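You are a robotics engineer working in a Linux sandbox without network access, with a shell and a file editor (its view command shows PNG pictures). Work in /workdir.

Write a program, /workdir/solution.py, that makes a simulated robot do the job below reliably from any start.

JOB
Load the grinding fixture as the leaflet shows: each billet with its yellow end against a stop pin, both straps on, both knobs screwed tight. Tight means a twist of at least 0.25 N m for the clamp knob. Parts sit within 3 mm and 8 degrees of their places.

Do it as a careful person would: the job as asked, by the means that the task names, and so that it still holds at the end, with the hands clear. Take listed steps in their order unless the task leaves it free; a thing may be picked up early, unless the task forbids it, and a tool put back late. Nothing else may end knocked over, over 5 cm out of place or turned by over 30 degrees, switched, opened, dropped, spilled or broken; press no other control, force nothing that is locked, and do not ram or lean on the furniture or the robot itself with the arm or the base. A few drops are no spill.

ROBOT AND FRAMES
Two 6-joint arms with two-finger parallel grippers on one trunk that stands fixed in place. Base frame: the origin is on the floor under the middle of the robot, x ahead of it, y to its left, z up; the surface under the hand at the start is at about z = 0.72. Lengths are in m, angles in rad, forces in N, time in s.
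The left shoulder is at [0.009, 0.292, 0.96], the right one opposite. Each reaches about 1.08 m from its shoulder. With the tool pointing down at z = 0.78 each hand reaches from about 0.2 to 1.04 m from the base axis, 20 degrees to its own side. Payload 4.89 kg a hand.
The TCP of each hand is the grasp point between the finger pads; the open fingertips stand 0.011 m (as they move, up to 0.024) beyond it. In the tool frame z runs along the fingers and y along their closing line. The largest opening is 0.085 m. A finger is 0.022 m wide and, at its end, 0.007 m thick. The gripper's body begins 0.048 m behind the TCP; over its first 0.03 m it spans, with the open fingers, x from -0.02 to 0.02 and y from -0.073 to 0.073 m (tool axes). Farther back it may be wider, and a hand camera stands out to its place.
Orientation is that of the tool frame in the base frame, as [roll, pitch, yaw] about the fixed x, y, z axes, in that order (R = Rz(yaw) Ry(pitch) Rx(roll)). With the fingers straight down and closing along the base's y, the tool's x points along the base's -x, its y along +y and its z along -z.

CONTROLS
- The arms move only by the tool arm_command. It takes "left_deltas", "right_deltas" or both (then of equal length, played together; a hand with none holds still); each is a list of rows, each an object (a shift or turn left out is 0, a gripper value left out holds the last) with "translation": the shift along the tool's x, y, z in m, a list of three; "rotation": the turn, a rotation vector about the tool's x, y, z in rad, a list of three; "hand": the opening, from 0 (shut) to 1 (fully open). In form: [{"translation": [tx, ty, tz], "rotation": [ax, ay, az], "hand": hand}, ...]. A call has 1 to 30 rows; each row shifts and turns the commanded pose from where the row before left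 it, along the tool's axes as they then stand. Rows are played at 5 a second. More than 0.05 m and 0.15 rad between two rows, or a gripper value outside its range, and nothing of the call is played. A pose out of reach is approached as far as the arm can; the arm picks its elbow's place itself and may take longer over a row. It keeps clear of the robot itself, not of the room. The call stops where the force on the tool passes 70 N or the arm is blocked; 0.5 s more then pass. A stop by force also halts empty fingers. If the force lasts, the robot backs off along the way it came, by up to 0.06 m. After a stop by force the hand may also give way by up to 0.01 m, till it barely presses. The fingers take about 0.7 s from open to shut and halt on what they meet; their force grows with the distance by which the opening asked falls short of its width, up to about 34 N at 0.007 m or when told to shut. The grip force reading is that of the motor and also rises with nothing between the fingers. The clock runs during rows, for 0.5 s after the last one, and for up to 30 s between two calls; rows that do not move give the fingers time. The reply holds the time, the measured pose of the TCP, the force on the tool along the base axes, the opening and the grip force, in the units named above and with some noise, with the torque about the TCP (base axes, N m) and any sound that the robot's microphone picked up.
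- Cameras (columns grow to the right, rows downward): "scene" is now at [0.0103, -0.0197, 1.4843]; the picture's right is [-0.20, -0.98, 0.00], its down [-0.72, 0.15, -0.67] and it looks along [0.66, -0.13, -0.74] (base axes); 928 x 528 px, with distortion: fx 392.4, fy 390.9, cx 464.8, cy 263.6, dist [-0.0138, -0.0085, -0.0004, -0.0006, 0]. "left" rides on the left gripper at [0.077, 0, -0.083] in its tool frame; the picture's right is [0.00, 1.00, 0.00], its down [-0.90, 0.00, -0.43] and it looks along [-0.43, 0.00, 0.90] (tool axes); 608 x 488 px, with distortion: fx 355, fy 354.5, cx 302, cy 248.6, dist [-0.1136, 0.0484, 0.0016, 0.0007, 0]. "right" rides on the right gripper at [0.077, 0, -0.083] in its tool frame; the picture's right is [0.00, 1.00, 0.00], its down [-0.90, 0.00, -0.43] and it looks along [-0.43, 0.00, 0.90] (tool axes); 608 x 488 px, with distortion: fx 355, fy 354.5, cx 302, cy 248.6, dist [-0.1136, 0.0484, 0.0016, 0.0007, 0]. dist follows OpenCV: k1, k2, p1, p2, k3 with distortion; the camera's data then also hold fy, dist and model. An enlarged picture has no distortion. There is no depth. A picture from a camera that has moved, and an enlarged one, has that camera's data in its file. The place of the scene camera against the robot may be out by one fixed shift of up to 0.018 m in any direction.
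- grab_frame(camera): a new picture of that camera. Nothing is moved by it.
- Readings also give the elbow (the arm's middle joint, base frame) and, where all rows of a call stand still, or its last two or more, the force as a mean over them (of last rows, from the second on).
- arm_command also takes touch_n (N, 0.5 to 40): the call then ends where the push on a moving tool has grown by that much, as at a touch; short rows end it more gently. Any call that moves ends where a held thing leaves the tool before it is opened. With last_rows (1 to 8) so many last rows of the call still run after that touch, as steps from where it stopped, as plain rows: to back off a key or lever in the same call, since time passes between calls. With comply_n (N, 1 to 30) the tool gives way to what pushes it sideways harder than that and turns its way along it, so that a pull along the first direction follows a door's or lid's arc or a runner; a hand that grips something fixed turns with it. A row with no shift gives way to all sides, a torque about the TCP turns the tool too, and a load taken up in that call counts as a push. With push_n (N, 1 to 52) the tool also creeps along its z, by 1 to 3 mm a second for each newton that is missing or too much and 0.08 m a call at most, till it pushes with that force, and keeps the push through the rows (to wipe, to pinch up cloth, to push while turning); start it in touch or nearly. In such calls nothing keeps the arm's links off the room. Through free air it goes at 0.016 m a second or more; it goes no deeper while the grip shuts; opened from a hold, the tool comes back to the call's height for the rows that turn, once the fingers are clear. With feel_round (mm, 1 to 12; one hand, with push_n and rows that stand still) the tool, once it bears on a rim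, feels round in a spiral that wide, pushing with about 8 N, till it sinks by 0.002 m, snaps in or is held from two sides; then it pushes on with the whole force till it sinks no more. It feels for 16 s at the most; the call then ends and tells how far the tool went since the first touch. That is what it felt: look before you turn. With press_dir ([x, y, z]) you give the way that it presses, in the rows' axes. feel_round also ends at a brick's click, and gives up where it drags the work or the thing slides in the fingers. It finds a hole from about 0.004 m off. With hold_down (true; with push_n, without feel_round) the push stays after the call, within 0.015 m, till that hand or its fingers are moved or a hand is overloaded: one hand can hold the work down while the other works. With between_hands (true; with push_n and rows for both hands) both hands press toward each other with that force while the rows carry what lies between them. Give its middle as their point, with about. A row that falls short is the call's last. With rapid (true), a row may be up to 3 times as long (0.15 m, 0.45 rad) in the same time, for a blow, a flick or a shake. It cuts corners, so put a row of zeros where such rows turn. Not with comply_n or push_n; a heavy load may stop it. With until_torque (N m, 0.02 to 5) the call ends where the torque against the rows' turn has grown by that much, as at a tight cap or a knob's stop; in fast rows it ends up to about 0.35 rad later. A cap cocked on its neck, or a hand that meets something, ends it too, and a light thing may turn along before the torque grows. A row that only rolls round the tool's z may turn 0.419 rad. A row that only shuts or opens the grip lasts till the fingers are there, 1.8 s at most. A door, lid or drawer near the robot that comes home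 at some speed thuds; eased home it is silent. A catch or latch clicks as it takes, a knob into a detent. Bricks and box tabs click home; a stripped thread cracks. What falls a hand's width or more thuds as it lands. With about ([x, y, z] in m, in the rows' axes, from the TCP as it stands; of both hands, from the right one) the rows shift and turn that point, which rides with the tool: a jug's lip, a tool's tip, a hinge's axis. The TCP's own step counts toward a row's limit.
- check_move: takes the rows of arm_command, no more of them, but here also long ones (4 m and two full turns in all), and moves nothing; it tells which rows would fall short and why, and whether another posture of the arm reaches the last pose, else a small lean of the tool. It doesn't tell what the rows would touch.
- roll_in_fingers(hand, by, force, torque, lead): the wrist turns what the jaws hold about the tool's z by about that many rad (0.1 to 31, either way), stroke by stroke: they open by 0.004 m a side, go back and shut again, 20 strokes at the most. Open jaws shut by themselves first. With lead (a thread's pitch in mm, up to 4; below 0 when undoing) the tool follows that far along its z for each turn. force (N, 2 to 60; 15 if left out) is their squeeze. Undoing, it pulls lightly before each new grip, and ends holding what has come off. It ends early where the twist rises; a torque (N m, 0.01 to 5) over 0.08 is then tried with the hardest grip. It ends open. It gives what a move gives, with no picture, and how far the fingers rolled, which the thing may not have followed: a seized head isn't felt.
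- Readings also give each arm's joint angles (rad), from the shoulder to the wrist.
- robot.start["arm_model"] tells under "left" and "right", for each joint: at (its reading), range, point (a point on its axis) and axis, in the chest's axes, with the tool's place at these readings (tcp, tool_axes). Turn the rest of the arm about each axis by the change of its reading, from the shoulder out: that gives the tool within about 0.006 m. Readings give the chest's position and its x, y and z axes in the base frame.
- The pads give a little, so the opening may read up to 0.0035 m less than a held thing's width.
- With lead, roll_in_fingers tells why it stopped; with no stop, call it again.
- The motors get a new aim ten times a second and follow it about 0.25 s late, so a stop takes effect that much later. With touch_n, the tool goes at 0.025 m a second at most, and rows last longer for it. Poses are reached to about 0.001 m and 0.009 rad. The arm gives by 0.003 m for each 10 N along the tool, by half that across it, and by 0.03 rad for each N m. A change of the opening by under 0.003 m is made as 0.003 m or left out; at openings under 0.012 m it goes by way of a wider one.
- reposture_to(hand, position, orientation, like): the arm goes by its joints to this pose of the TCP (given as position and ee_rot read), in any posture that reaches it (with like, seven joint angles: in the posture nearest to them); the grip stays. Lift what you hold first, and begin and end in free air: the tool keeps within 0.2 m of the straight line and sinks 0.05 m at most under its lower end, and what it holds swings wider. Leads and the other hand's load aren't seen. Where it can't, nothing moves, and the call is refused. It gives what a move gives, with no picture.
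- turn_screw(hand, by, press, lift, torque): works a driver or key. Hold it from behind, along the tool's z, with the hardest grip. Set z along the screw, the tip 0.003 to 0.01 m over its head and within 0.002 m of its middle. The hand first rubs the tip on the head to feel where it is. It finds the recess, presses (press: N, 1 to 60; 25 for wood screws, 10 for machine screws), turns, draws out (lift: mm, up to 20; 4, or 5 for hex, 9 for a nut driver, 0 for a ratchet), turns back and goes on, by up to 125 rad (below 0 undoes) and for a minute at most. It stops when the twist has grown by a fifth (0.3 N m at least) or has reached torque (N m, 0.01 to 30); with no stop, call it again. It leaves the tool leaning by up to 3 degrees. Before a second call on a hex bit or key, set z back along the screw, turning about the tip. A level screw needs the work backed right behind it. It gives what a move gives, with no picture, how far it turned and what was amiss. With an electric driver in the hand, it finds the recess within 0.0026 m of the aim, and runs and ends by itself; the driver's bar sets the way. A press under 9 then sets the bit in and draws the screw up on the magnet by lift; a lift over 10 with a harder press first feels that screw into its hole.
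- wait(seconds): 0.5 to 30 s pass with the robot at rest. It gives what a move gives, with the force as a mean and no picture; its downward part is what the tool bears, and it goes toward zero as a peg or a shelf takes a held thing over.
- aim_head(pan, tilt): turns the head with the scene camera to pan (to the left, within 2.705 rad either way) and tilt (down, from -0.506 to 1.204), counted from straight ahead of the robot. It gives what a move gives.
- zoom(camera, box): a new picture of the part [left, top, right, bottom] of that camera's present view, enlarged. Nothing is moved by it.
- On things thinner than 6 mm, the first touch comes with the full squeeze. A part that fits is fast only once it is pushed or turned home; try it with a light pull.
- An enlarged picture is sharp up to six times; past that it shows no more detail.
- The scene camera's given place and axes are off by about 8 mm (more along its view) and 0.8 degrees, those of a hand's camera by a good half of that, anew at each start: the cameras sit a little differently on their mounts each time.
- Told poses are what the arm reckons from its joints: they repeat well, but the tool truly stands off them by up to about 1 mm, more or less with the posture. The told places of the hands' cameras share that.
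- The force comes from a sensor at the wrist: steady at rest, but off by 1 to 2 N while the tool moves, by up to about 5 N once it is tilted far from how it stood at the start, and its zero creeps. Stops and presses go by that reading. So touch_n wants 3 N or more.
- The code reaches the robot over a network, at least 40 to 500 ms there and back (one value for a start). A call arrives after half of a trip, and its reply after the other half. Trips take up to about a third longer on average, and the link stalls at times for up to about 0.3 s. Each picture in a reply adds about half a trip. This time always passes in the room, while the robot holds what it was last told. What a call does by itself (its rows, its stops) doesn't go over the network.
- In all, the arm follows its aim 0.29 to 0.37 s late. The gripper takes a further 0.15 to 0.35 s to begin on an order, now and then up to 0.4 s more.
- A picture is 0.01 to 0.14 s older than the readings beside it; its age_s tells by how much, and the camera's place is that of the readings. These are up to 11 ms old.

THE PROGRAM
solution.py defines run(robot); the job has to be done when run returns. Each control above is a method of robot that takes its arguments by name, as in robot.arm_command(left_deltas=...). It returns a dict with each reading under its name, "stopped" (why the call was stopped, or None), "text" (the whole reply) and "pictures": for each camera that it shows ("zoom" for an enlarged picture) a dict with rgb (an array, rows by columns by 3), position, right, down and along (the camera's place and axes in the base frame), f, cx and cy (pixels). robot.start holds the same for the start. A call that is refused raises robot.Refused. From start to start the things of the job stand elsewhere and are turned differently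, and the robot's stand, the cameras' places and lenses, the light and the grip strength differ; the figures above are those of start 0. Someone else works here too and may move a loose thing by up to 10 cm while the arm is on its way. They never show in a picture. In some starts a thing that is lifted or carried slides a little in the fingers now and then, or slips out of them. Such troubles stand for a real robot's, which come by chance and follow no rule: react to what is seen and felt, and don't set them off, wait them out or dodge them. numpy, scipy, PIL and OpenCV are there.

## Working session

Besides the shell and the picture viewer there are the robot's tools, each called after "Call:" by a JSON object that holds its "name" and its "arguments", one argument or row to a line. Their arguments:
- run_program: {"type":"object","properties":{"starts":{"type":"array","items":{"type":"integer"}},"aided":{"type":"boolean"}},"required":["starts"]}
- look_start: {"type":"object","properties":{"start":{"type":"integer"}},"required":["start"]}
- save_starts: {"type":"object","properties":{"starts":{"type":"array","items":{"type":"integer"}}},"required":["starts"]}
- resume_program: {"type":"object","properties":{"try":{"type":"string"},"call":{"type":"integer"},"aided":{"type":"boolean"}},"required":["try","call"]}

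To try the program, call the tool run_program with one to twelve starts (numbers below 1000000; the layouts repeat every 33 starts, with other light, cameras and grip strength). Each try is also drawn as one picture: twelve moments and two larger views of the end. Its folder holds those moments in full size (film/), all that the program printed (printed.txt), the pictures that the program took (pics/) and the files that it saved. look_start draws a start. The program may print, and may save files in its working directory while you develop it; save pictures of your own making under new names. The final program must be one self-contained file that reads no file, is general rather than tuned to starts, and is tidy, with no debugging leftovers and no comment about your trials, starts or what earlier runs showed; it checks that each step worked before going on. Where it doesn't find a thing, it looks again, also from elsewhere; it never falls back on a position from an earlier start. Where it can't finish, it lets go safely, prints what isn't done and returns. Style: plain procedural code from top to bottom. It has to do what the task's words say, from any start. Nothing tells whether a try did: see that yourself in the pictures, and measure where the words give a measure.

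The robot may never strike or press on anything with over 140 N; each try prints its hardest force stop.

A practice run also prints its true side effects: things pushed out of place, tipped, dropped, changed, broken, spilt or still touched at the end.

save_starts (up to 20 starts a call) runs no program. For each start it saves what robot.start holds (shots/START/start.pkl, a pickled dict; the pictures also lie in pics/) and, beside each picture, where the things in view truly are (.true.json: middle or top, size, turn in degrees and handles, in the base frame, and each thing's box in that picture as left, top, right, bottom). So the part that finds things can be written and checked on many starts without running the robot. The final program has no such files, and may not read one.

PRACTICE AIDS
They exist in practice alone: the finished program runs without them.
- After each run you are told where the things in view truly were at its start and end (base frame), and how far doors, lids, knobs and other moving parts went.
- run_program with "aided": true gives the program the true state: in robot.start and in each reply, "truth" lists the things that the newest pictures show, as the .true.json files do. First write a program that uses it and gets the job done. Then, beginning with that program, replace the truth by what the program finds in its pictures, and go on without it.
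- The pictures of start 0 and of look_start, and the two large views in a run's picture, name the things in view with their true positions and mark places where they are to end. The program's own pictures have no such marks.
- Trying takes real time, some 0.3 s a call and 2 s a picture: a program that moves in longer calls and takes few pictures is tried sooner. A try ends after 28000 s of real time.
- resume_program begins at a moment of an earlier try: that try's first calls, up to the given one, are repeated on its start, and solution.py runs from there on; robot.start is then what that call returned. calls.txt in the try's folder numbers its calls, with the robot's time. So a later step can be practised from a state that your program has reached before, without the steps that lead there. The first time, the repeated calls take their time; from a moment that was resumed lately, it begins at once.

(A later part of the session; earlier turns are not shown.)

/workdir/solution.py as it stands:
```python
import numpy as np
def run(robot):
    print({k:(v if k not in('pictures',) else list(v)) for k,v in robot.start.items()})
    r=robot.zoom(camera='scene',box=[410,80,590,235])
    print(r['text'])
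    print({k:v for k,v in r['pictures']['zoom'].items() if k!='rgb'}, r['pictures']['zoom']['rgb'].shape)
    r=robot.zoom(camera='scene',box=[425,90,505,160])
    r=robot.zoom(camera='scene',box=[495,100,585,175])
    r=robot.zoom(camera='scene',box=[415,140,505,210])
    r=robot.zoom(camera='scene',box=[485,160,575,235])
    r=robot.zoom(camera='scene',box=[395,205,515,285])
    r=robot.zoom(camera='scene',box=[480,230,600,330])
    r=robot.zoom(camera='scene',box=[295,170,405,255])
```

View /tmp/m0.png

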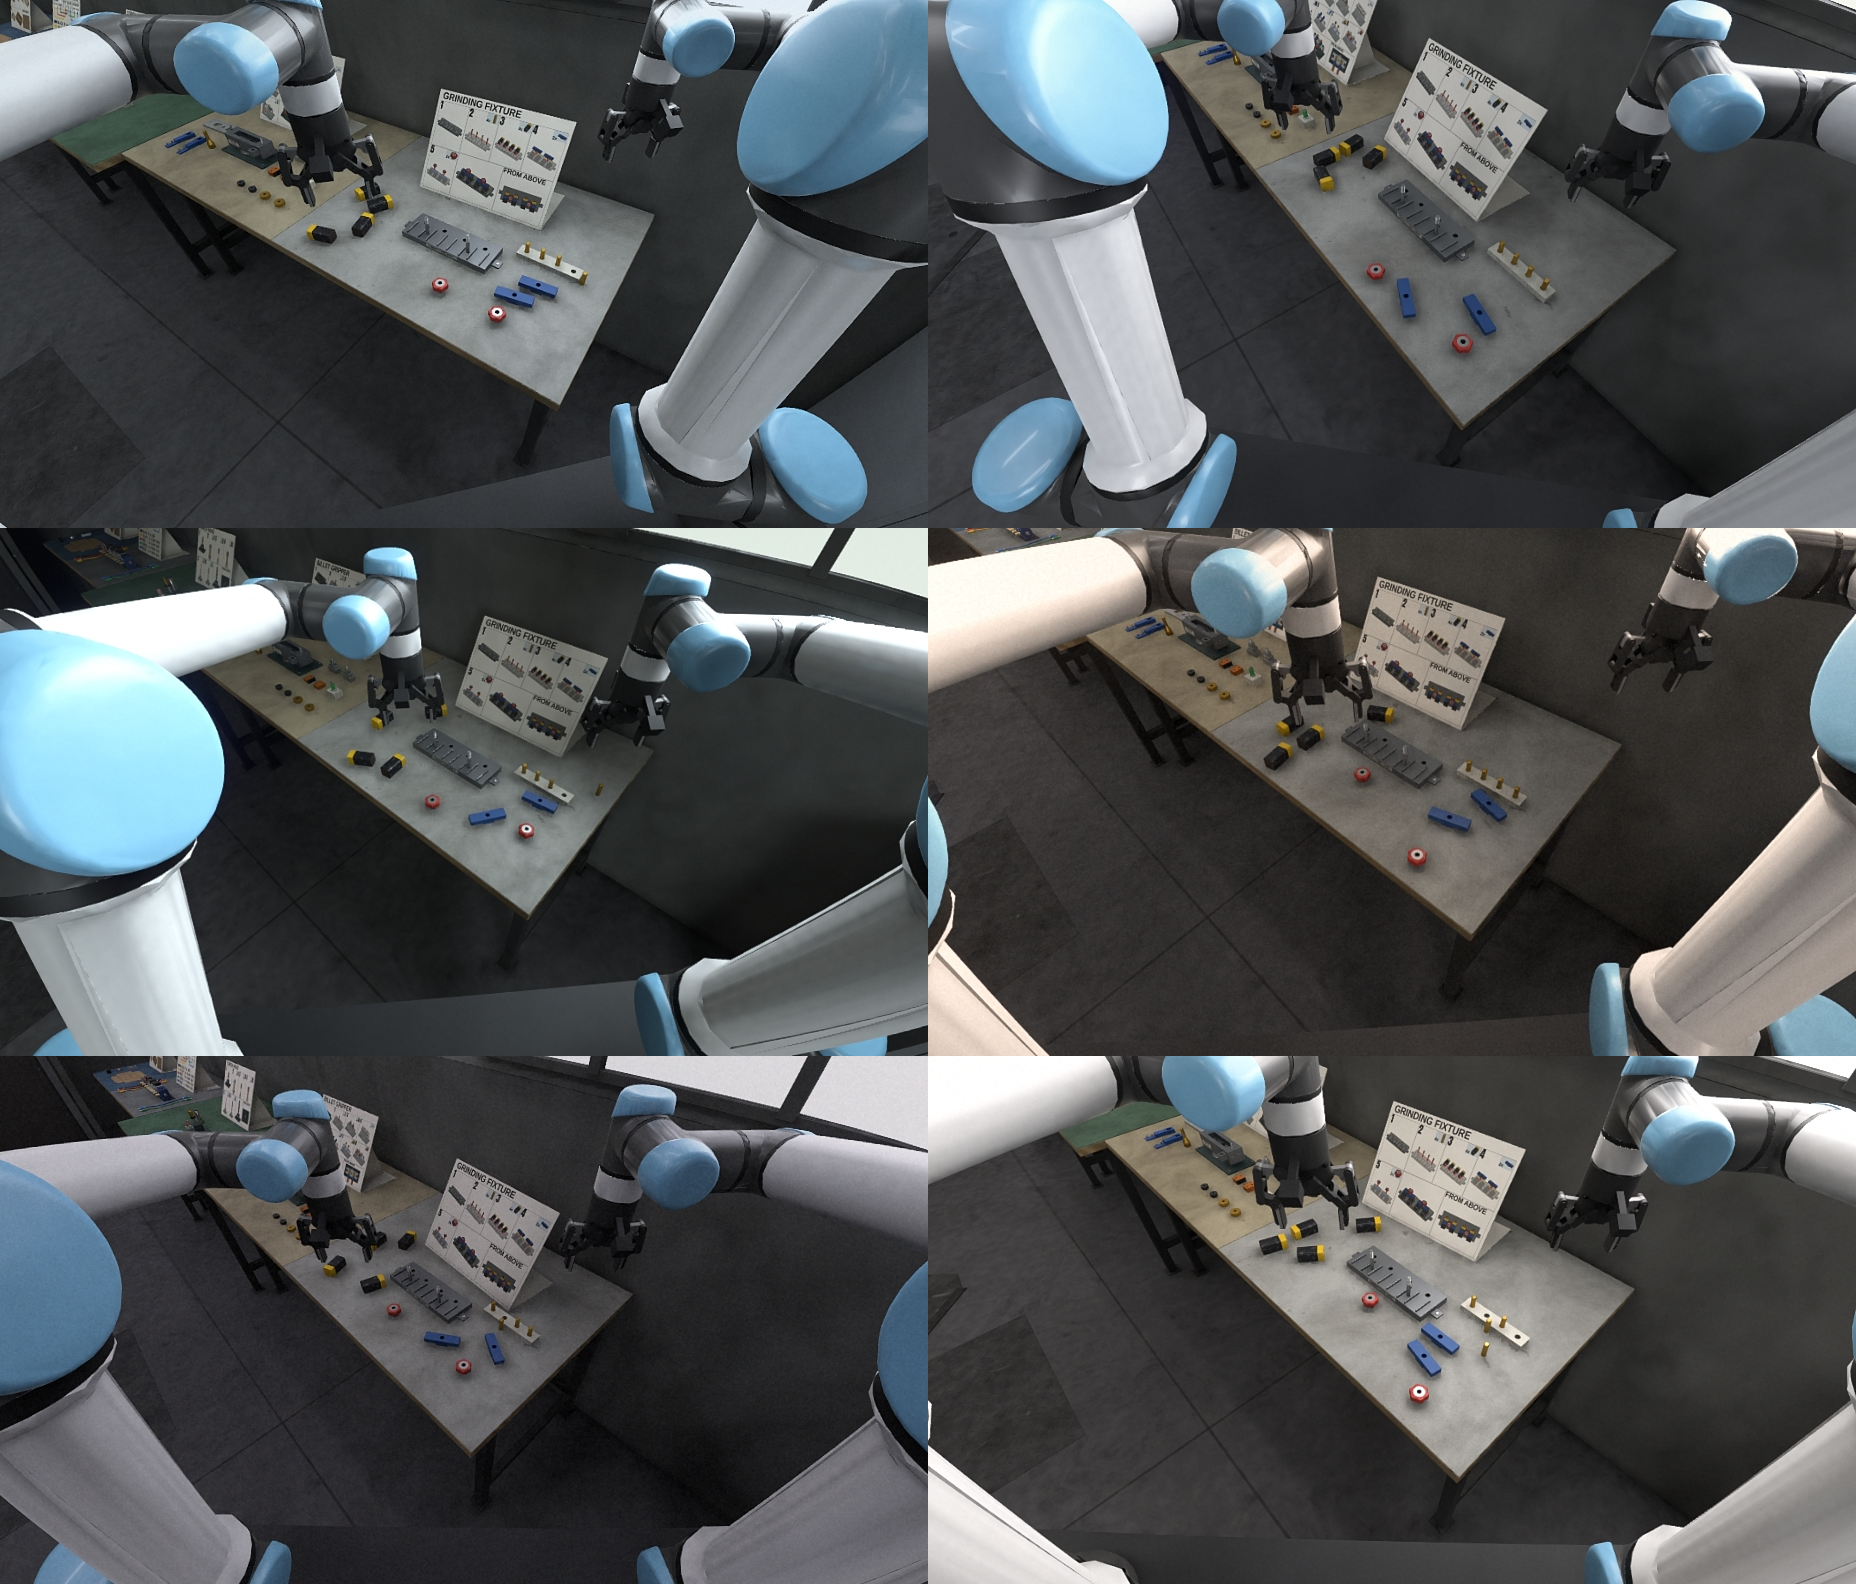

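View /tmp/m6.png

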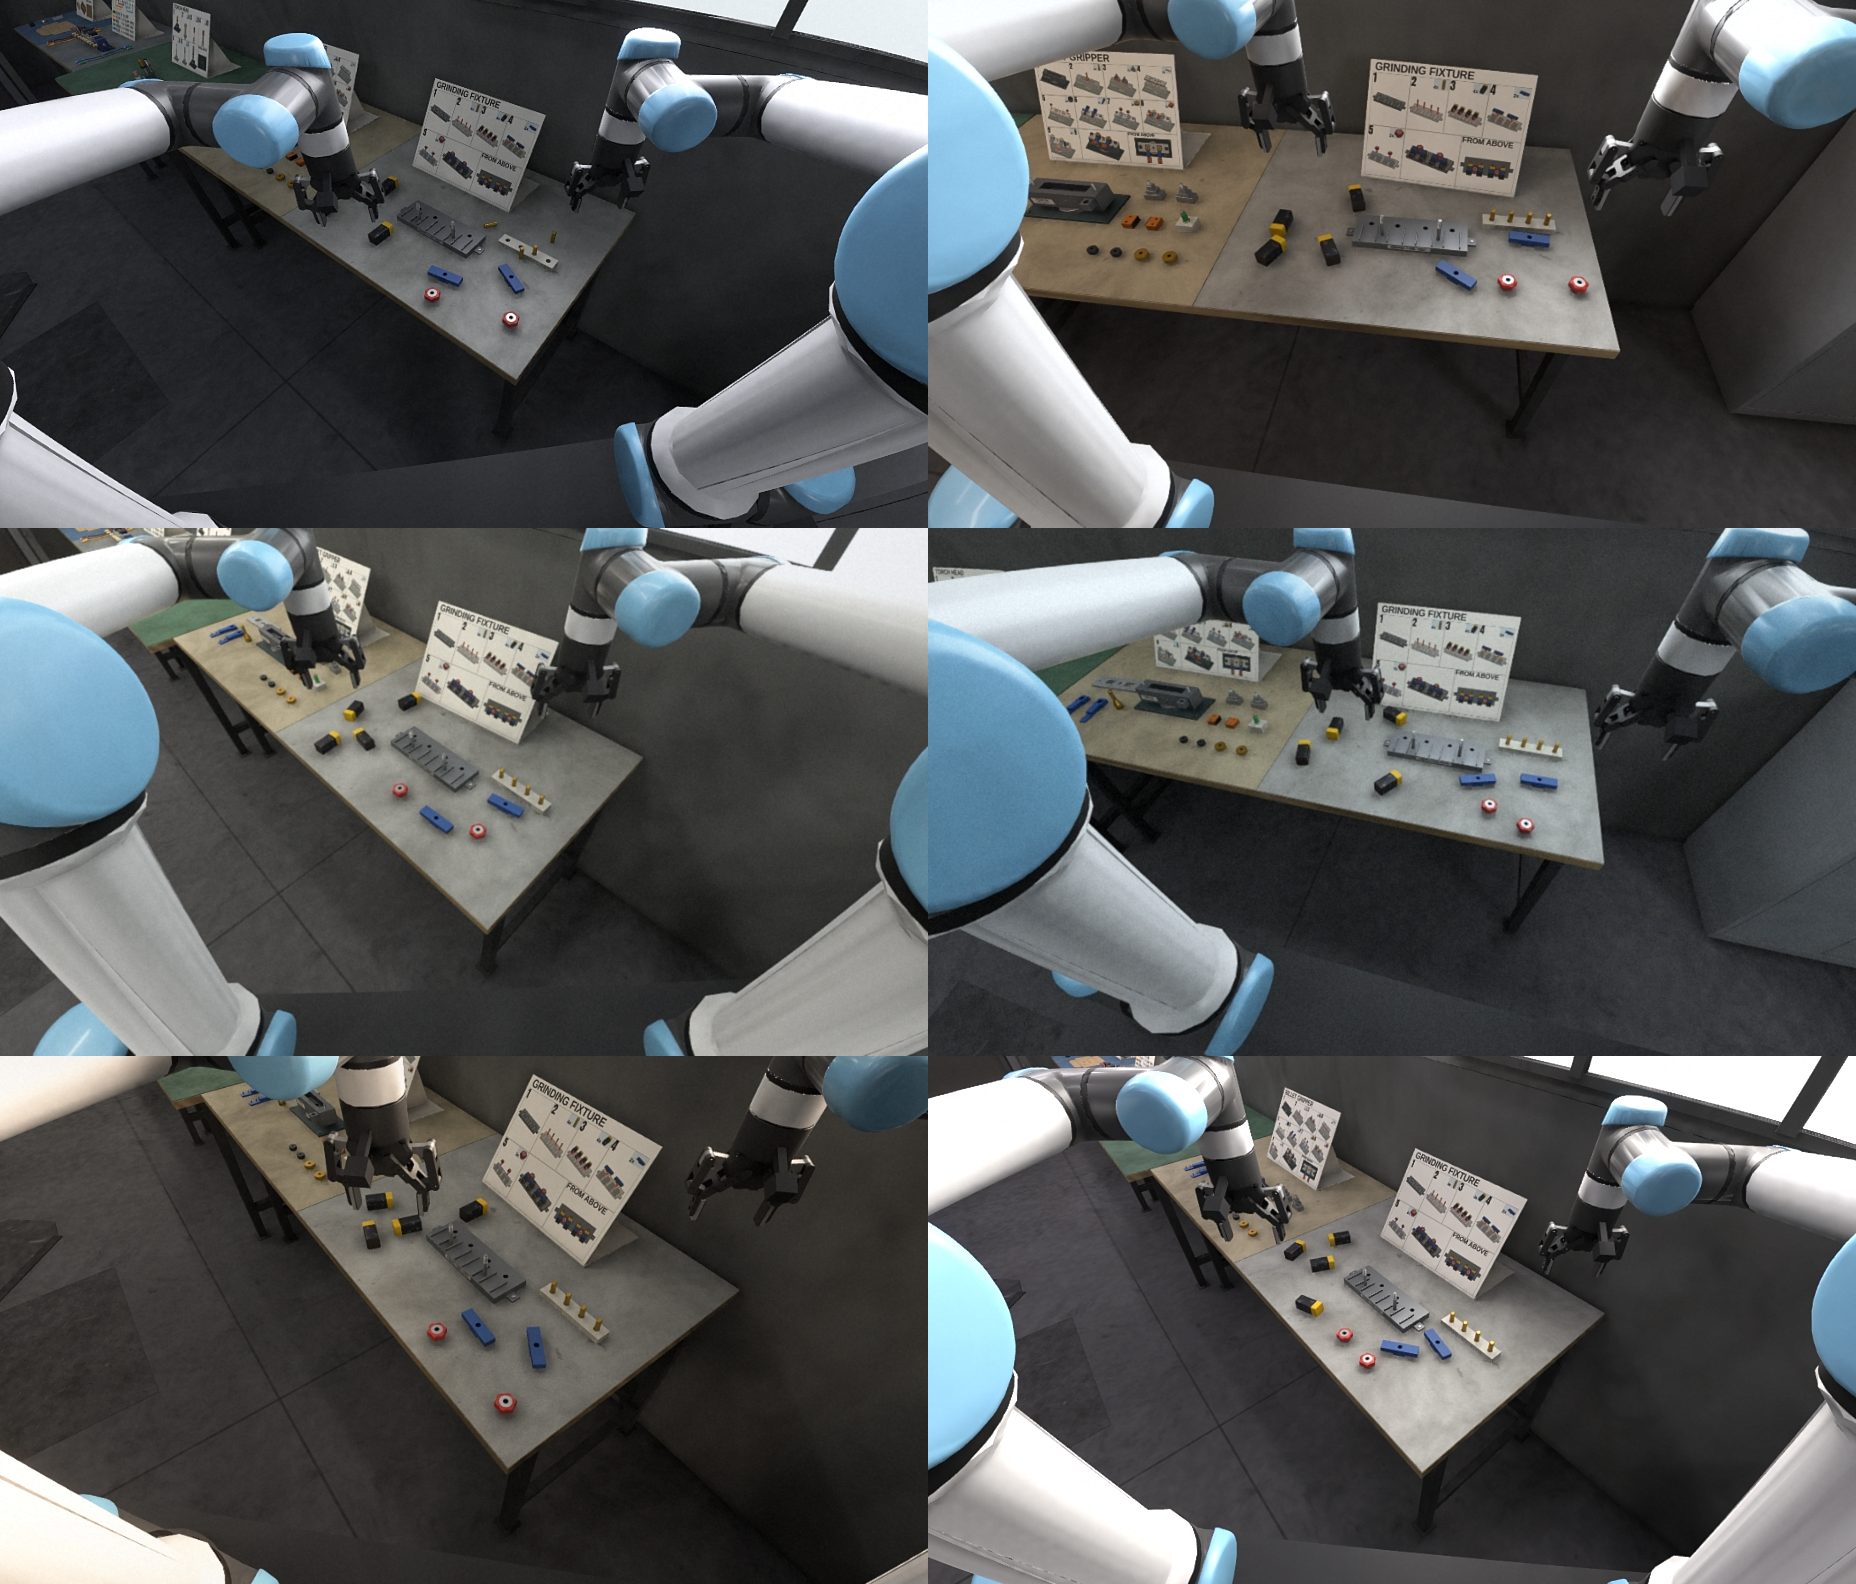

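View /tmp/m12.png

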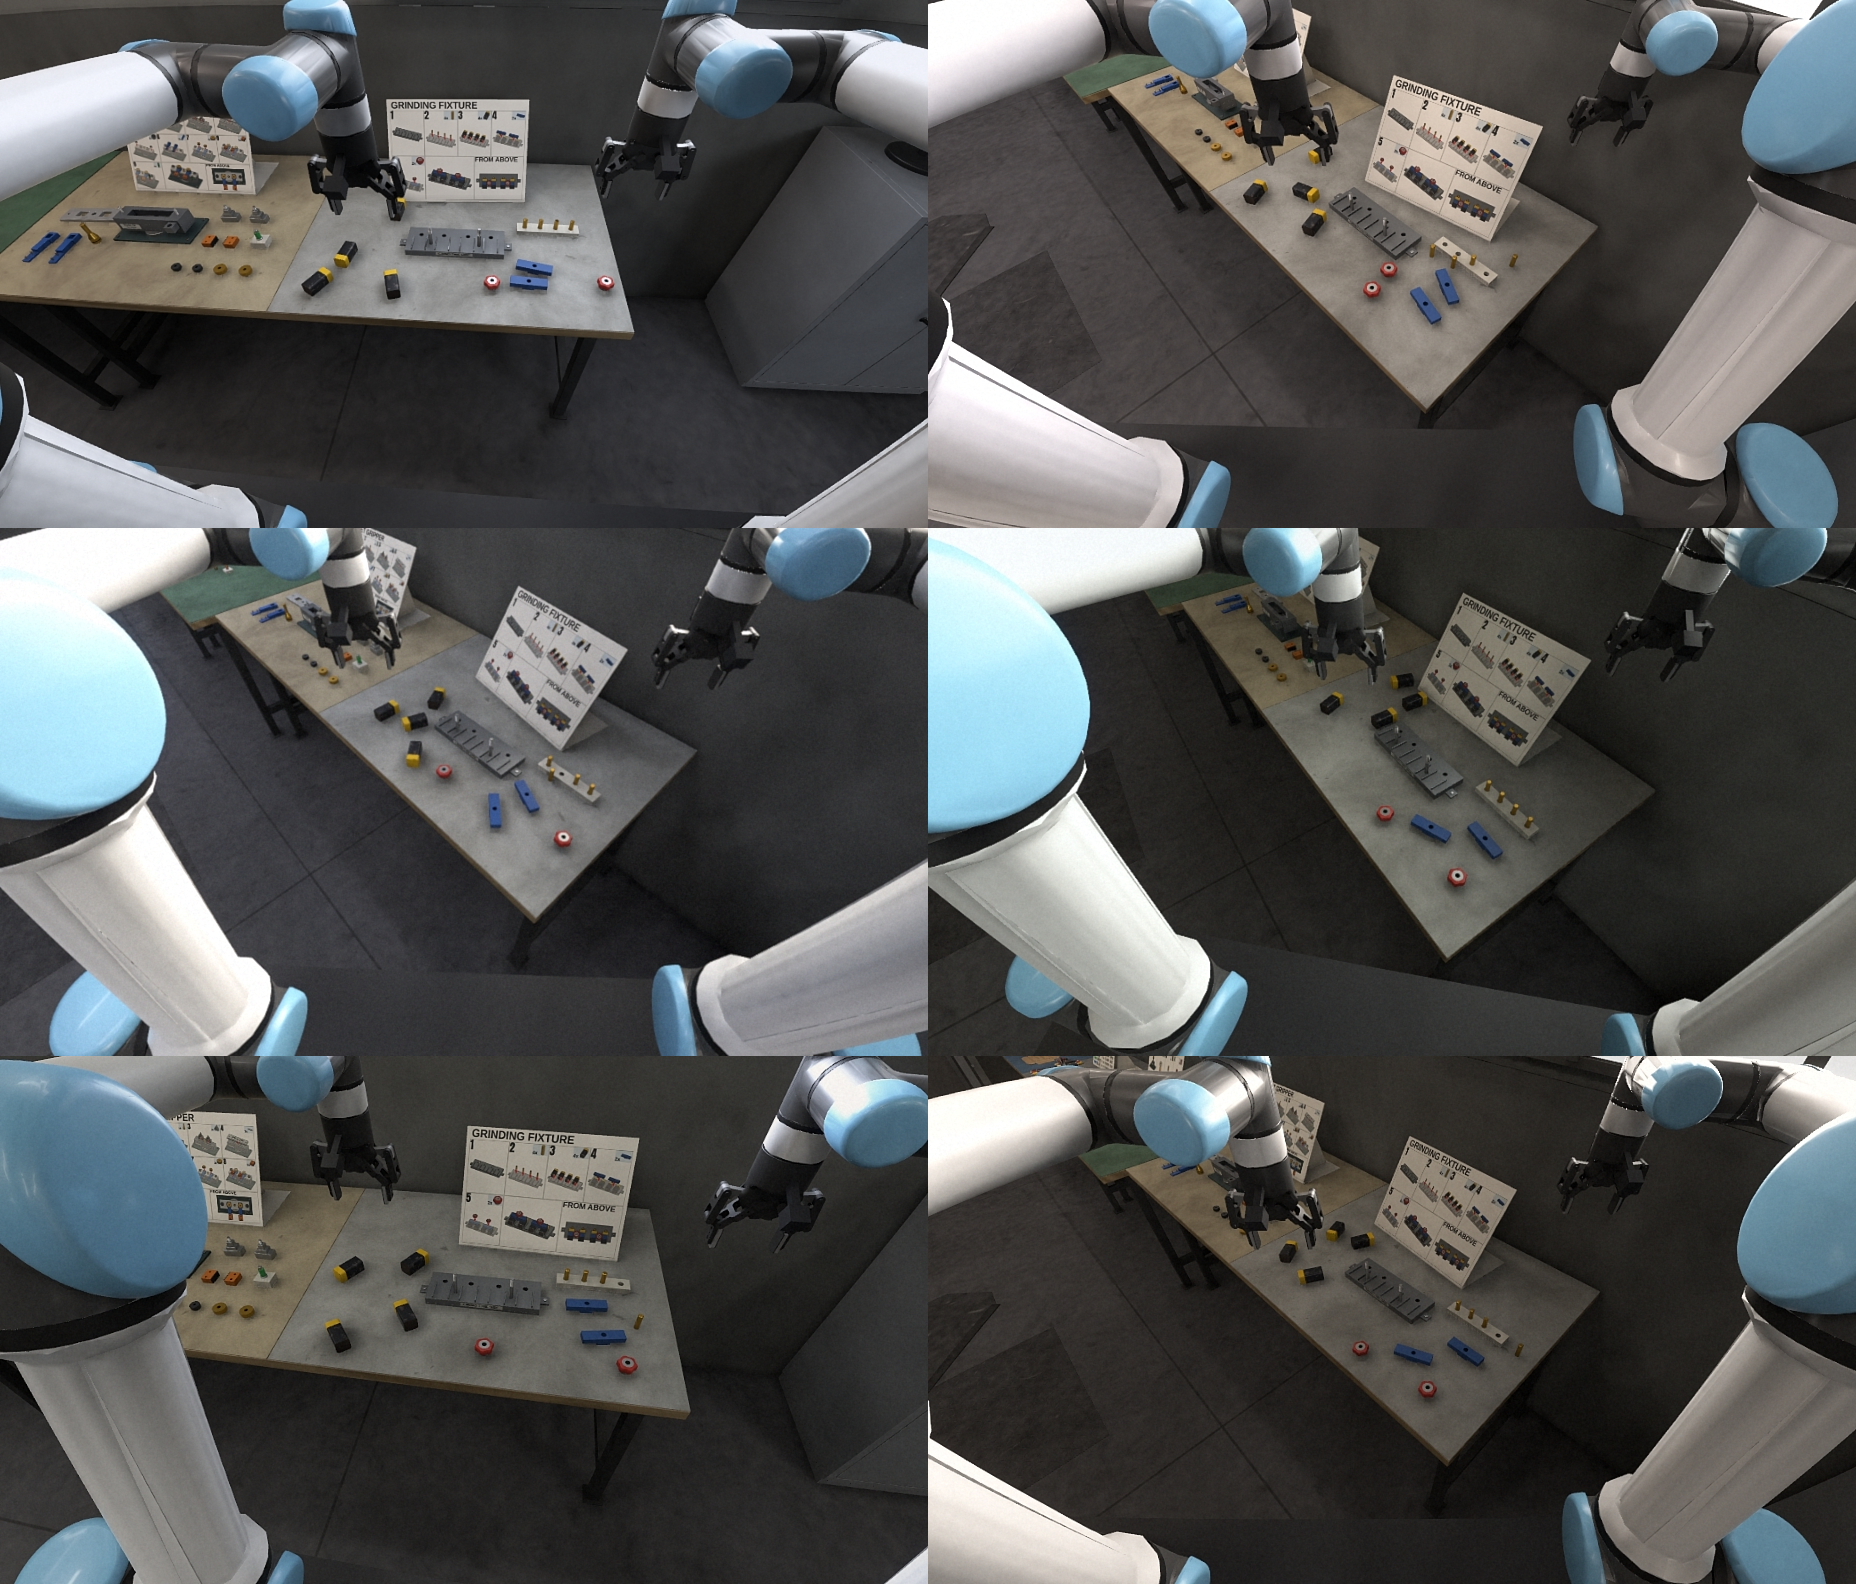

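```bash
cd /workdir; cat > /tmp/m.py <<'E'
import pickle,json,numpy as np,cv2
for s in range(20):
    t=json.load(open(f'shots/{s}/pics/000_scene.true.json'))['things']
    o=''
    for n in ['stop pin','short billet','clamp strap','clamp knob','leaflet']:
        o+=' | '+n[-5:]+' '+' '.join('(%.2f %.2f%s %d)'%(x['centre'][0],x['centre'][1],' *' if n=='stop pin' and x['centre'][2]<0.744 else '',x['yaw']) for x in t if x['name']==n)
    print(s,o)
print([x for x in json.load(open(f'shots/13/pics/000_scene.true.json'))['things'] if x['name']=='leaflet'])
print([x for x in json.load(open(f'shots/6/pics/000_scene.true.json'))['things'] if x['name']=='stop pin'])
for s in range(20):
    d=pickle.load(open(f'shots/{s}/start.pkl','rb'))
    print(s,[(round(p['f'],1),round(p['cx'],1),p['rgb'].shape) for p in d['pictures'].values()], set(x['foot_top_z'][0] for x in json.load(open(f'shots/{s}/pics/000_scene.true.json'))['things']))
E
python3 /tmp/m.py; python3 -c "import torch" ; python3 -c "import mujoco"; pip list 2>/dev/null | head -50; which gcc g++; free -g
```

```text
0  | p pin (0.70 -0.32 -135) (0.67 -0.35 -135) (0.64 -0.39 -135) (0.57 -0.43 * -132) | illet (0.89 0.21 -30) (0.90 0.10 -121) (1.06 0.08 26) (0.99 0.05 -164) | strap (0.56 -0.25 -124) (0.58 -0.31 -129) |  knob (0.63 -0.08 -87) (0.52 -0.19 156) | aflet 
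1  | p pin (0.66 -0.15 -135) (0.63 -0.18 -135) (0.60 -0.21 -135) (0.57 -0.24 -135) | illet (0.94 0.34 -135) (0.85 0.33 124) (1.01 0.28 56) (0.96 0.21 -116) | strap (0.50 0.06 -163) (0.48 -0.10 32) |  knob (0.56 0.13 80) (0.41 -0.07 -109) | aflet 
2  | p pin (0.73 -0.22 -135) (0.70 -0.25 -135) (0.67 -0.28 -135) (0.65 -0.41 * -118) | illet (0.82 0.25 -14) (0.79 0.15 -128) (1.01 0.20 52) (1.04 0.03 -168) | strap (0.59 -0.10 101) (0.62 -0.24 -128) |  knob (0.64 0.04 89) (0.53 -0.18 76) | aflet 
3  | p pin (0.73 -0.22 -135) (0.70 -0.25 -135) (0.67 -0.28 -135) (0.64 -0.31 -135) | illet (0.82 0.26 -123) (0.88 0.18 -130) (0.94 0.24 48) (0.97 -0.01 162) | strap (0.59 -0.15 -119) (0.62 -0.24 -148) |  knob (0.73 0.04 1) (0.49 -0.07 -100) | aflet 
4  | p pin (0.73 -0.08 -135) (0.67 -0.10 * -156) (0.67 -0.14 -135) (0.64 -0.17 -135) | illet (0.93 0.43 66) (0.84 0.29 -151) (1.07 0.32 59) (1.07 0.21 -114) | strap (0.63 0.06 -102) (0.60 -0.07 14) |  knob (0.73 0.21 172) (0.53 0.01 -153) | aflet 
5  | p pin (0.70 -0.18 -135) (0.63 -0.21 * 31) (0.64 -0.24 -135) (0.56 -0.20 * -156) | illet (0.91 0.34 -152) (0.88 0.23 -172) (0.98 0.27 36) (1.01 0.09 -170) | strap (0.55 -0.06 -147) (0.60 -0.10 -135) |  knob (0.71 0.07 114) (0.45 -0.05 98) | aflet 
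6  | p pin (0.82 -0.18 * 11) (0.67 -0.24 * 99) (0.67 -0.28 -135) (0.72 -0.35 * -59) | illet (0.95 0.32 -128) (0.81 0.15 -134) (1.05 0.25 73) (1.04 0.13 -127) | strap (0.63 -0.03 -125) (0.60 -0.20 -162) |  knob (0.56 0.01 -41) (0.47 -0.17 -56) | aflet 
7  | p pin (0.82 -0.13 -90) (0.82 -0.18 -90) (0.82 -0.22 -90) (0.82 -0.27 -90) | illet (0.65 0.38 -115) (0.67 0.24 -62) (0.74 0.38 86) (0.86 0.21 -70) | strap (0.63 -0.05 -123) (0.77 -0.22 -94) |  knob (0.62 -0.16 -126) (0.64 -0.32 -118) | aflet 
8  | p pin (0.70 -0.11 -135) (0.67 -0.14 -135) (0.64 -0.17 -135) (0.61 -0.20 -135) | illet (0.85 0.39 -128) (0.86 0.29 -53) (1.00 0.34 69) (1.04 0.16 -141) | strap (0.56 0.06 -133) (0.60 -0.11 -125) |  knob (0.66 0.16 -40) (0.52 -0.04 -105) | aflet 
9  | p pin (0.87 -0.08 -90) (0.87 -0.13 -90) (0.87 -0.17 -90) (0.87 -0.22 -90) | illet (0.69 0.47 -74) (0.64 0.21 -125) (0.81 0.42 93) (0.91 0.26 154) | strap (0.71 -0.02 -71) (0.75 -0.17 -89) |  knob (0.63 -0.06 30) (0.59 -0.14 -60) | aflet 
10  | p pin (0.73 -0.08 -135) (0.70 -0.11 -135) (0.67 -0.14 -135) (0.64 -0.17 -135) | illet (1.00 0.39 -159) (0.86 0.38 -66) (0.91 0.30 28) (1.00 0.14 -133) | strap (0.61 0.08 -141) (0.58 -0.05 -169) |  knob (0.58 0.16 -99) (0.44 0.00 14) | aflet 
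11  | p pin (0.73 -0.08 -135) (0.70 -0.11 -135) (0.67 -0.14 -135) (0.64 -0.17 -135) | illet (1.01 0.42 -113) (0.76 0.32 156) (1.09 0.29 23) (0.94 0.32 -157) | strap (0.63 0.06 -99) (0.65 -0.04 -148) |  knob (0.66 0.20 11) (0.58 0.13 -147) | aflet 
12  | p pin (0.87 -0.08 -90) (0.87 -0.13 -90) (0.87 -0.17 -90) (0.87 -0.22 -90) | illet (0.63 0.45 -120) (0.63 0.26 -73) (0.73 0.40 80) (0.93 0.30 -93) | strap (0.66 -0.09 86) (0.72 -0.10 -102) |  knob (0.65 0.01 -169) (0.67 -0.28 -144) | aflet 
13  | p pin (0.60 -0.08 * 5) (0.57 -0.13 * 36) (0.57 -0.17 -135) (0.57 -0.28 * -29) | illet (0.82 0.42 -108) (0.70 0.24 -113) (1.01 0.26 45) (0.82 0.28 152) | strap (0.45 -0.05 -150) (0.50 -0.11 -164) |  knob (0.54 0.03 -54) (0.48 0.07 -166) | aflet (0.85 -0.12 -125)
14  | p pin (0.70 -0.18 -135) (0.66 -0.18 * -158) (0.64 -0.24 -135) (0.61 -0.28 -135) | illet (0.91 0.29 -135) (0.73 0.18 88) (0.86 0.19 25) (0.97 0.14 -106) | strap (0.55 -0.04 3) (0.59 -0.12 -159) |  knob (0.67 0.09 -176) (0.47 -0.19 -173) | aflet 
15  | p pin (0.63 -0.11 -135) (0.60 -0.14 -135) (0.57 -0.17 -135) (0.54 -0.20 -135) | illet (0.89 0.36 -115) (0.85 0.19 -137) (1.03 0.17 24) (0.94 0.11 -141) | strap (0.49 0.01 -114) (0.48 -0.11 -140) |  knob (0.51 0.12 -167) (0.38 -0.05 -101) | aflet 
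16  | p pin (0.87 -0.08 -90) (0.87 -0.13 -90) (0.87 -0.17 -90) (0.75 -0.24 * -84) | illet (0.61 0.41 -52) (0.69 0.28 -56) (0.83 0.46 56) (0.88 0.30 -121) | strap (0.70 -0.17 -80) (0.79 -0.13 -85) |  knob (0.63 0.09 -98) (0.62 -0.21 -74) | aflet 
17  | p pin (0.70 -0.18 -135) (0.67 -0.21 -135) (0.64 -0.24 -135) (0.56 -0.32 * 87) | illet (0.95 0.32 -101) (0.84 0.23 18) (1.06 0.18 68) (1.00 0.09 -157) | strap (0.55 -0.06 68) (0.56 -0.18 -135) |  knob (0.56 0.07 137) (0.45 -0.08 120) | aflet 
18  | p pin (0.70 -0.18 -135) (0.67 -0.21 -135) (0.64 -0.24 -135) (0.61 -0.28 -135) | illet (0.92 0.36 -117) (0.80 0.24 -166) (1.07 0.19 78) (0.93 0.17 -121) | strap (0.60 0.05 98) (0.55 -0.15 -134) |  knob (0.61 -0.07 -17) (0.47 -0.05 -166) | aflet 
19  | p pin (0.77 -0.11 -135) (0.74 -0.14 -135) (0.71 -0.17 -135) (0.62 -0.11 * -28) | illet (0.95 0.44 -110) (0.90 0.33 -122) (1.10 0.25 22) (1.04 0.08 -143) | strap (0.62 -0.03 -112) (0.70 -0.09 -145) |  knob (0.62 0.12 141) (0.54 0.03 65) | aflet 
[{'name': 'leaflet', 'centre': [0.849, -0.115, 0.853], 'size': [0.42, 0.193, 0.265], 'yaw': -125.0, 'tilt': 0, 'foot_top_z': [0.72, 0.985], 'box': [437, 75, 615, 241]}]
[{'name': 'stop pin', 'centre': [0.817, -0.181, 0.726], 'size': [0.012, 0.012, 0.042], 'yaw': 11.0, 'tilt': 90, 'foot_top_z': [0.718, 0.734], 'box': [484, 221, 497, 228]}, {'name': 'stop pin', 'centre': [0.674, -0.242, 0.741], 'size': [0.012, 0.012, 0.042], 'yaw': 99.0, 'tilt': 0, 'foot_top_z': [0.72, 0.762], 'box': [519, 247, 524, 260]}, {'name': 'stop pin', 'centre': [0.673, -0.279, 0.745], 'size': [0.012, 0.012, 0.042], 'yaw': -135.0, 'tilt': 0, 'foot_top_z': [0.724, 0.766], 'box': [532, 245, 538, 256]}, {'name': 'stop pin', 'centre': [0.724, -0.347, 0.741], 'size': [0.012, 0.012, 0.042], 'yaw': -59.0, 'tilt': 0, 'foot_top_z':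 [0.72, 0.762], 'box': [550, 231, 557, 244]}]
0 [(392.4, 464.8, (528, 928, 3)), (355.0, 302.0, (488, 608, 3)), (355.0, 302.0, (488, 608, 3))] {0.724, 0.72}
1 [(414.6, 464.8, (528, 928, 3)), (355.0, 302.0, (488, 608, 3)), (355.0, 302.0, (488, 608, 3))] {0.724, 0.72}
2 [(364.9, 464.8, (528, 928, 3)), (355.0, 302.0, (488, 608, 3)), (355.0, 302.0, (488, 608, 3))] {0.724, 0.72}
3 [(421.7, 464.8, (528, 928, 3)), (355.0, 302.0, (488, 608, 3)), (355.0, 302.0, (488, 608, 3))] {0.724, 0.72}
4 [(363.7, 464.8, (528, 928, 3)), (355.0, 302.0, (488, 608, 3)), (355.0, 302.0, (488, 608, 3))] {0.724, 0.72}
5 [(420.2, 464.8, (528, 928, 3)), (355.0, 302.0, (488, 608, 3)), (355.0, 302.0, (488, 608, 3))] {0.724, 0.72}
6 [(370.0, 464.8, (528, 928, 3)), (355.0, 302.0, (488, 608, 3)), (355.0, 302.0, (488, 608, 3))] {0.718, 0.72, 0.724}
7 [(436.4, 464.8, (528, 928, 3)), (355.0, 302.0, (488, 608, 3)), (355.0, 302.0, (488, 608, 3))] {0.724, 0.72}
8 [(367.9, 464.8, (528, 928, 3)), (355.0, 302.0, (488, 608, 3)), (355.0, 302.0, (488, 608, 3))] {0.724, 0.72}
9 [(376.7, 464.8, (528, 928, 3)), (355.0, 302.0, (488, 608, 3)), (355.0, 302.0, (488, 608, 3))] {0.724, 0.72}
10 [(453.9, 464.8, (528, 928, 3)), (355.0, 302.0, (488, 608, 3)), (355.0, 302.0, (488, 608, 3))] {0.724, 0.72}
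11 [(389.9, 464.8, (528, 928, 3)), (355.0, 302.0, (488, 608, 3)), (355.0, 302.0, (488, 608, 3))] {0.724, 0.72}
12 [(392.3, 464.8, (528, 928, 3)), (355.0, 302.0, (488, 608, 3)), (355.0, 302.0, (488, 608, 3))] {0.724, 0.72}
13 [(373.1, 464.8, (528, 928, 3)), (355.0, 302.0, (488, 608, 3)), (355.0, 302.0, (488, 608, 3))] {0.72, 0.724}
14 [(378.1, 464.8, (528, 928, 3)), (355.0, 302.0, (488, 608, 3)), (355.0, 302.0, (488, 608, 3))] {0.724, 0.72}
15 [(372.9, 464.8, (528, 928, 3)), (355.0, 302.0, (488, 608, 3)), (355.0, 302.0, (488, 608, 3))] {0.724, 0.72}
16 [(449.0, 464.8, (528, 928, 3)), (355.0, 302.0, (488, 608, 3)), (355.0, 302.0, (488, 608, 3))] {0.724, 0.72}
17 [(377.1, 464.8, (528, 928, 3)), (355.0, 302.0, (488, 608, 3)), (355.0, 302.0, (488, 608, 3))] {0.724, 0.72}
18 [(404.5, 464.8, (528, 928, 3)), (355.0, 302.0, (488, 608, 3)), (355.0, 302.0, (488, 608, 3))] {0.724, 0.72}
19 [(439.3, 464.8, (528, 928, 3)), (355.0, 302.0, (488, 608, 3)), (355.0, 302.0, (488, 608, 3))] {0.724, 0.72}
               total        used        free      shared  buff/cache   available
Mem:               3           0           3           0           0           3
Swap:              0           0           0Traceback (most recent call last):
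  File "<string>", line 1, in <module>
    import torch
ModuleNotFoundError: No module named 'torch'
which: no gcc in (/usr/local/sbin:/usr/local/bin:/usr/sbin:/usr/bin:/sbin:/bin)
which: no g++ in (/usr/local/sbin:/usr/local/bin:/usr/sbin:/usr/bin:/sbin:/bin)
```

```bash
mkdir -p /workdir/dev; cd /workdir/dev; cat > util.py <<'E'
import json,glob,pickle,numpy as np,cv2
def load(path):
    p=json.load(open(path.replace('.png','.json')))
    p={k:(np.array(v) if isinstance(v,list) else v) for k,v in p.items()}
    p['rgb']=cv2.imread(path)[:,:,::-1].copy()
    return p
def save(path,rgb): cv2.imwrite(path,np.ascontiguousarray(rgb[:,:,::-1]))
def grid(ims,cols,path,scale=1.0):
    h=max(i.shape[0] for i in ims); w=max(i.shape[1] for i in ims)
    rows=-(-len(ims)//cols); out=np.zeros((rows*h,cols*w,3),np.uint8)
    for k,i in enumerate(ims):
        if i.ndim==2: i=np.dstack([i]*3)
        out[k//cols*h:k//cols*h+i.shape[0],k%cols*w:k%cols*w+i.shape[1]]=i
    if scale!=1: out=cv2.resize(out,None,fx=scale,fy=scale,interpolation=cv2.INTER_AREA)
    save(path,out)
def ray(p,u,v):
    K=np.array([[p['f'],0,p['cx']],[0,p.get('fy',p['f']),p['cy']],[0,0,1]])
    n=cv2.undistortPoints(np.array([[[u,v]]],float),K,np.array(p.get('dist',np.zeros(5)),float)).ravel()
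    return n[0]*p['right']+n[1]*p['down']+p['along']
def onz(p,u,v,z):
    d=ray(p,u,v); return p['position']+d*(z-p['position'][2])/d[2]
E
cat > /tmp/m.py <<'E'
import sys; sys.path.insert(0,'/workdir/dev')
from util import *
p=load('/workdir/runs/002_start0/pics/006_zoom.png')
print({k:v for k,v in p.items() if k!='rgb'})
for n,uv in dict(h2=(396,171),h4=(660,288),s1=(285,191),s2=(547,311),c1=(253,52),c2=(776,280),c3=(658,423),c4=(118,172)).items(): print(n,onz(p,*uv,0.74).round(4))
p=load('/workdir/runs/002_start0/pics/007_zoom.png')
print(onz(p,400,70,0.766),onz(p,700,227,0.762),onz(p,330,339,0.74))
p=load('/workdir/runs/002_start0/pics/001_zoom.png')
print(onz(p,193,362,0.72),onz(p,598,508,0.72),onz(p,680,392,0.72),onz(p,265,31,0.985),onz(p,720,144,0.985))
E
python3 /tmp/m.py
```

```text
{'position': array([ 0.0103, -0.0197,  1.4843]), 'right': array([-0.1996, -0.9799,  0.    ]), 'down': array([-0.7239,  0.1474, -0.674 ]), 'along': array([ 0.6605, -0.1345, -0.7387]), 'f': 2562.6, 'cx': 527.7, 'cy': 384.2, 'age_s': 0.018}
h2 [ 0.8073 -0.1248  0.74  ]
h4 [ 0.717  -0.2186  0.74  ]
s1 [ 0.8045 -0.0768  0.74  ]
s2 [ 0.7135 -0.1708  0.74  ]
c1 [ 0.8968 -0.0752  0.74  ]
c2 [ 0.712  -0.2661  0.74  ]
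c3 [ 0.6458 -0.2007  0.74  ]
c4 [ 0.8303 -0.0088  0.74  ]
[ 0.69004051 -0.32573643  0.766     ] [ 0.56585416 -0.43300142  0.762     ] [ 0.55278264 -0.25159885  0.74      ]
[ 1.051876   -0.08318432  0.72      ] [ 0.77826942 -0.39650069  0.72      ] [ 0.91492633 -0.52364954  0.72      ] [ 1.15099925 -0.18106945  0.985     ] [ 0.88487532 -0.49169749  0.985     ]
```

```bash
cd /workdir/dev; cat > ex_lib.py <<'E'
import numpy as np, cv2, pickle
from scipy.spatial.transform import Rotation as Rot
def tool(yaw,tilt=0.0):
    # yaw: direction of the tool's x (the camera's side)
    return Rot.from_euler('z',yaw).as_matrix()@np.diag([1.,-1,-1])@Rot.from_euler('y',tilt).as_matrix()
class S: pass
def pose(arm):
    return np.array(S.r[arm+'_position']),Rot.from_euler('xyz',S.r[arm+'_ee_rot']).as_matrix()
def go(arm,p,R=None,hand=None,step=0.04,**kw):
    p0,R0=pose(arm); p=np.array(p,float)
    if R is None:R=R0
    w=Rot.from_matrix(R0.T@R).as_rotvec()
    n=int(max(np.linalg.norm(p-p0)/step,np.linalg.norm(w)/0.14))+1
    rows=[]
    for k in range(n):
        Rk=R0@Rot.from_rotvec(w*k/n).as_matrix()
        row=dict(translation=(Rk.T@(p-p0)/n).tolist(),rotation=(w/n).tolist())
        if hand is not None: row['hand']=hand
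        rows.append(row)
    for k in range(0,n,30):
        S.r=S.robot.arm_command(**{arm+'_deltas':rows[k:k+30]},**kw)
    q,Q=pose(arm)
    print(arm,'t',S.r['time_s'],'err',(q-p).round(4),Rot.from_matrix(Q@R.T).as_rotvec().round(4),'F',S.r[arm+'_ft_force'],'w',S.r[arm+'_width'],S.r['stopped'],list(S.r['pictures']))
    return S.r
E
cat > ex1.py <<'E'
def run(robot):
    S.robot=robot; S.r=robot.start
    go('left',[0.45,0.5,1.1])
    print(S.r['text'])
    c=np.array([0.775,-0.135,0.74])
    a=np.radians(135)
    go('right',[0.6,-0.25,1.05],tool(np.pi))
    for yaw,h,off in [(a,0.16,0.0),(a,0.12,0.0),(a+0.9,0.14,0),(a-0.9,0.14,0)]:
        R=tool(yaw)
        p=c+[0,0,h]+R[:,0]*((h+0.083)*0.477-0.077)
        go('right',p,R)
        go('right',p,R)
        print(S.r['right_joint angles'])
        r=robot.grab_frame(camera='right')
        r=robot.zoom(camera='right',box=[0,100,304,344])
        print(r['text'],{k:v for k,v in r['pictures']['zoom'].items() if k!='rgb'},r['pictures']['zoom']['rgb'].shape)
        r=robot.zoom(camera='right',box=[304,100,608,344])
    r=robot.zoom(camera='scene',box=[350,100,600,300])
E
cat ex_lib.py ex1.py > ../solution.py
```

```text
(no output)
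```

Call:
{"name": "run_program", "arguments": {
  "starts": [0],
  "aided": true
}}

```text
start 0: the program ran to its end; ended at 22 s after 23 calls; force stops 0; side effects: none; picture: runs/003_start0/film.png
truly, at the start (base frame, m): stop pin middle [0.699, -0.323, 0.745], turned -135.0 degrees; short billet middle [0.885, 0.214, 0.736], turned -30.0 degrees; stop pin middle [0.668, -0.354, 0.745], turned -135.0 degrees; short billet middle [0.901, 0.1, 0.736], turned -121.0 degrees; stop pin middle [0.637, -0.385, 0.745], turned -135.0 degrees; short billet middle [1.06, 0.082, 0.736], turned 26.0 degrees; stop pin middle [0.573, -0.428, 0.741], turned -132.0 degrees; short billet middle [0.986, 0.047, 0.736], turned -164.0 degrees; clamp strap middle [0.561, -0.247, 0.73], turned -124.0 degrees; clamp strap middle [0.579, -0.313, 0.73], turned -129.0 degrees; clamp knob middle [0.631, -0.079, 0.733], turned -87.0 degrees; clamp knob middle [0.517, -0.192, 0.733], turned 156.0 degrees
truly, at the end (base frame, m): stop pin middle [0.699, -0.323, 0.745], turned -135.0 degrees; short billet middle [0.885, 0.214, 0.736], turned -30.0 degrees; stop pin middle [0.668, -0.354, 0.745], turned -135.0 degrees; short billet middle [0.901, 0.1, 0.736], turned -121.0 degrees; stop pin middle [0.637, -0.385, 0.745], turned -135.0 degrees; short billet middle [1.06, 0.082, 0.736], turned 26.0 degrees; stop pin middle [0.573, -0.428, 0.741], turned -132.0 degrees; short billet middle [0.986, 0.047, 0.736], turned -164.0 degrees; clamp strap middle [0.561, -0.247, 0.73], turned -124.0 degrees; clamp strap middle [0.579, -0.313, 0.73], turned -129.0 degrees; clamp knob middle [0.631, -0.079, 0.733], turned -87.0 degrees; clamp knob middle [0.517, -0.192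, 0.733], turned 156.0 degrees; leaflet middle [0.997, -0.302, 0.853], turned -133.0 degrees
llow a turn about the tool's z of: [2.443, -3.491]
chest position: [-0.0, 0.0002, 0.9599]
chest axes: [[1.0, 0.0001, 0.0], [-0.0001, 1.0, 0.0], [0.0, 0.0, 1.0]]
head pan, tilt: [-0.201, 0.831]
right t 5.1 err [0.0002 0.0001 0.    ] [-0.0036 -0.002   0.0006] F [-0.3, -0.5, 0.2] w 0.0853 None []
right t 7.3 err [-0.0008  0.0004  0.0005] [ 0.0038  0.0089 -0.0012] F [-0.2, 0.2, -0.1] w 0.0853 None []
right t 8.4 err [ 0.0004 -0.     -0.001 ] [ 0.0032 -0.0018 -0.0022] F [-0.4, 0.0, 0.3] w 0.0853 None []
[0.248, 0.71, 0.0, 1.229, 1.941, 1.569, 1.035]
1.86 times; it has an f, cx and cy of its own {'position': array([ 0.6943, -0.0539,  0.9822]), 'right': array([0.7083, 0.7059, 0.0046]), 'down': array([ 0.6363, -0.6413,  0.4289]), 'along': array([ 0.3057, -0.3008, -0.9034]), 'f': 659.3, 'cx': 603.3, 'cy': 297.7, 'age_s': 0.026} (486, 608, 3)
right t 10.4 err [-0.0003 -0.0004  0.0004] [ 0.0018 -0.0004 -0.0022] F [-0.2, 0.4, 0.0] w 0.0853 None []
right t 11.5 err [0.0002 0.0003 0.0006] [-0.0047  0.0004  0.0068] F [-0.3, 0.5, 0.4] w 0.0853 None []
[0.229, 0.766, 0.0, 1.234, 2.0, 1.576, 1.007]
1.86 times; it has an f, cx and cy of its own {'position': array([ 0.7072, -0.0666,  0.943 ]), 'right': array([ 0.7021,  0.7121, -0.0028]), 'down': array([ 0.6427, -0.6321,  0.4328]), 'along': array([ 0.3065, -0.3056, -0.9015]), 'f': 659.3, 'cx': 603.3, 'cy': 297.7, 'age_s': 0.037} (486, 608, 3)
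right t 14.5 err [ 0.0002 -0.     -0.0002] [-0.003  -0.0054 -0.003 ] F [0.0, 0.4, 0.2] w 0.0853 None []
right t 15.6 err [ 0.0004 -0.     -0.0002] [ 0.0004  0.0021 -0.003 ] F [-0.1, 0.1, 0.2] w 0.0853 None []
[0.208, 0.7, 0.0, 1.3, 1.997, 1.571, 0.096]
1.86 times; it has an f, cx and cy of its own {'position': array([ 0.6707, -0.1475,  0.9629]), 'right': array([-1.106e-01,  9.938e-01,  9.000e-04]), 'down': array([0.8979, 0.0996, 0.4287]), 'along': array([ 0.426 ,  0.0482, -0.9034]), 'f': 659.3, 'cx': 603.3, 'cy': 297.7, 'age_s': 0.045} (486, 608, 3)
right t 19.9 err [-0.0008 -0.0003  0.0001] [0.0011 0.0005 0.0008] F [-0.5, 0.3, 0.4] w 0.0853 None []
right t 20.9 err [0.     0.0004 0.0001] [ 0.0008 -0.0017  0.0028] F [-0.9, 0.3, 0.7] w 0.0853 None []
[0.241, 0.798, 0.0, 1.124, 1.923, 1.569, 1.923]
1.86 times; it has an f, cx and cy of its own {'position': array([ 0.7879, -0.0297,  0.9633]), 'right': array([ 0.9937, -0.1116,  0.0016]), 'down': array([-0.1016, -0.8983,  0.4274]), 'along': array([-0.0462, -0.4249, -0.904 ]), 'f': 659.3, 'cx': 603.3, 'cy': 297.7, 'age_s': 0.036} (486, 608, 3)
```

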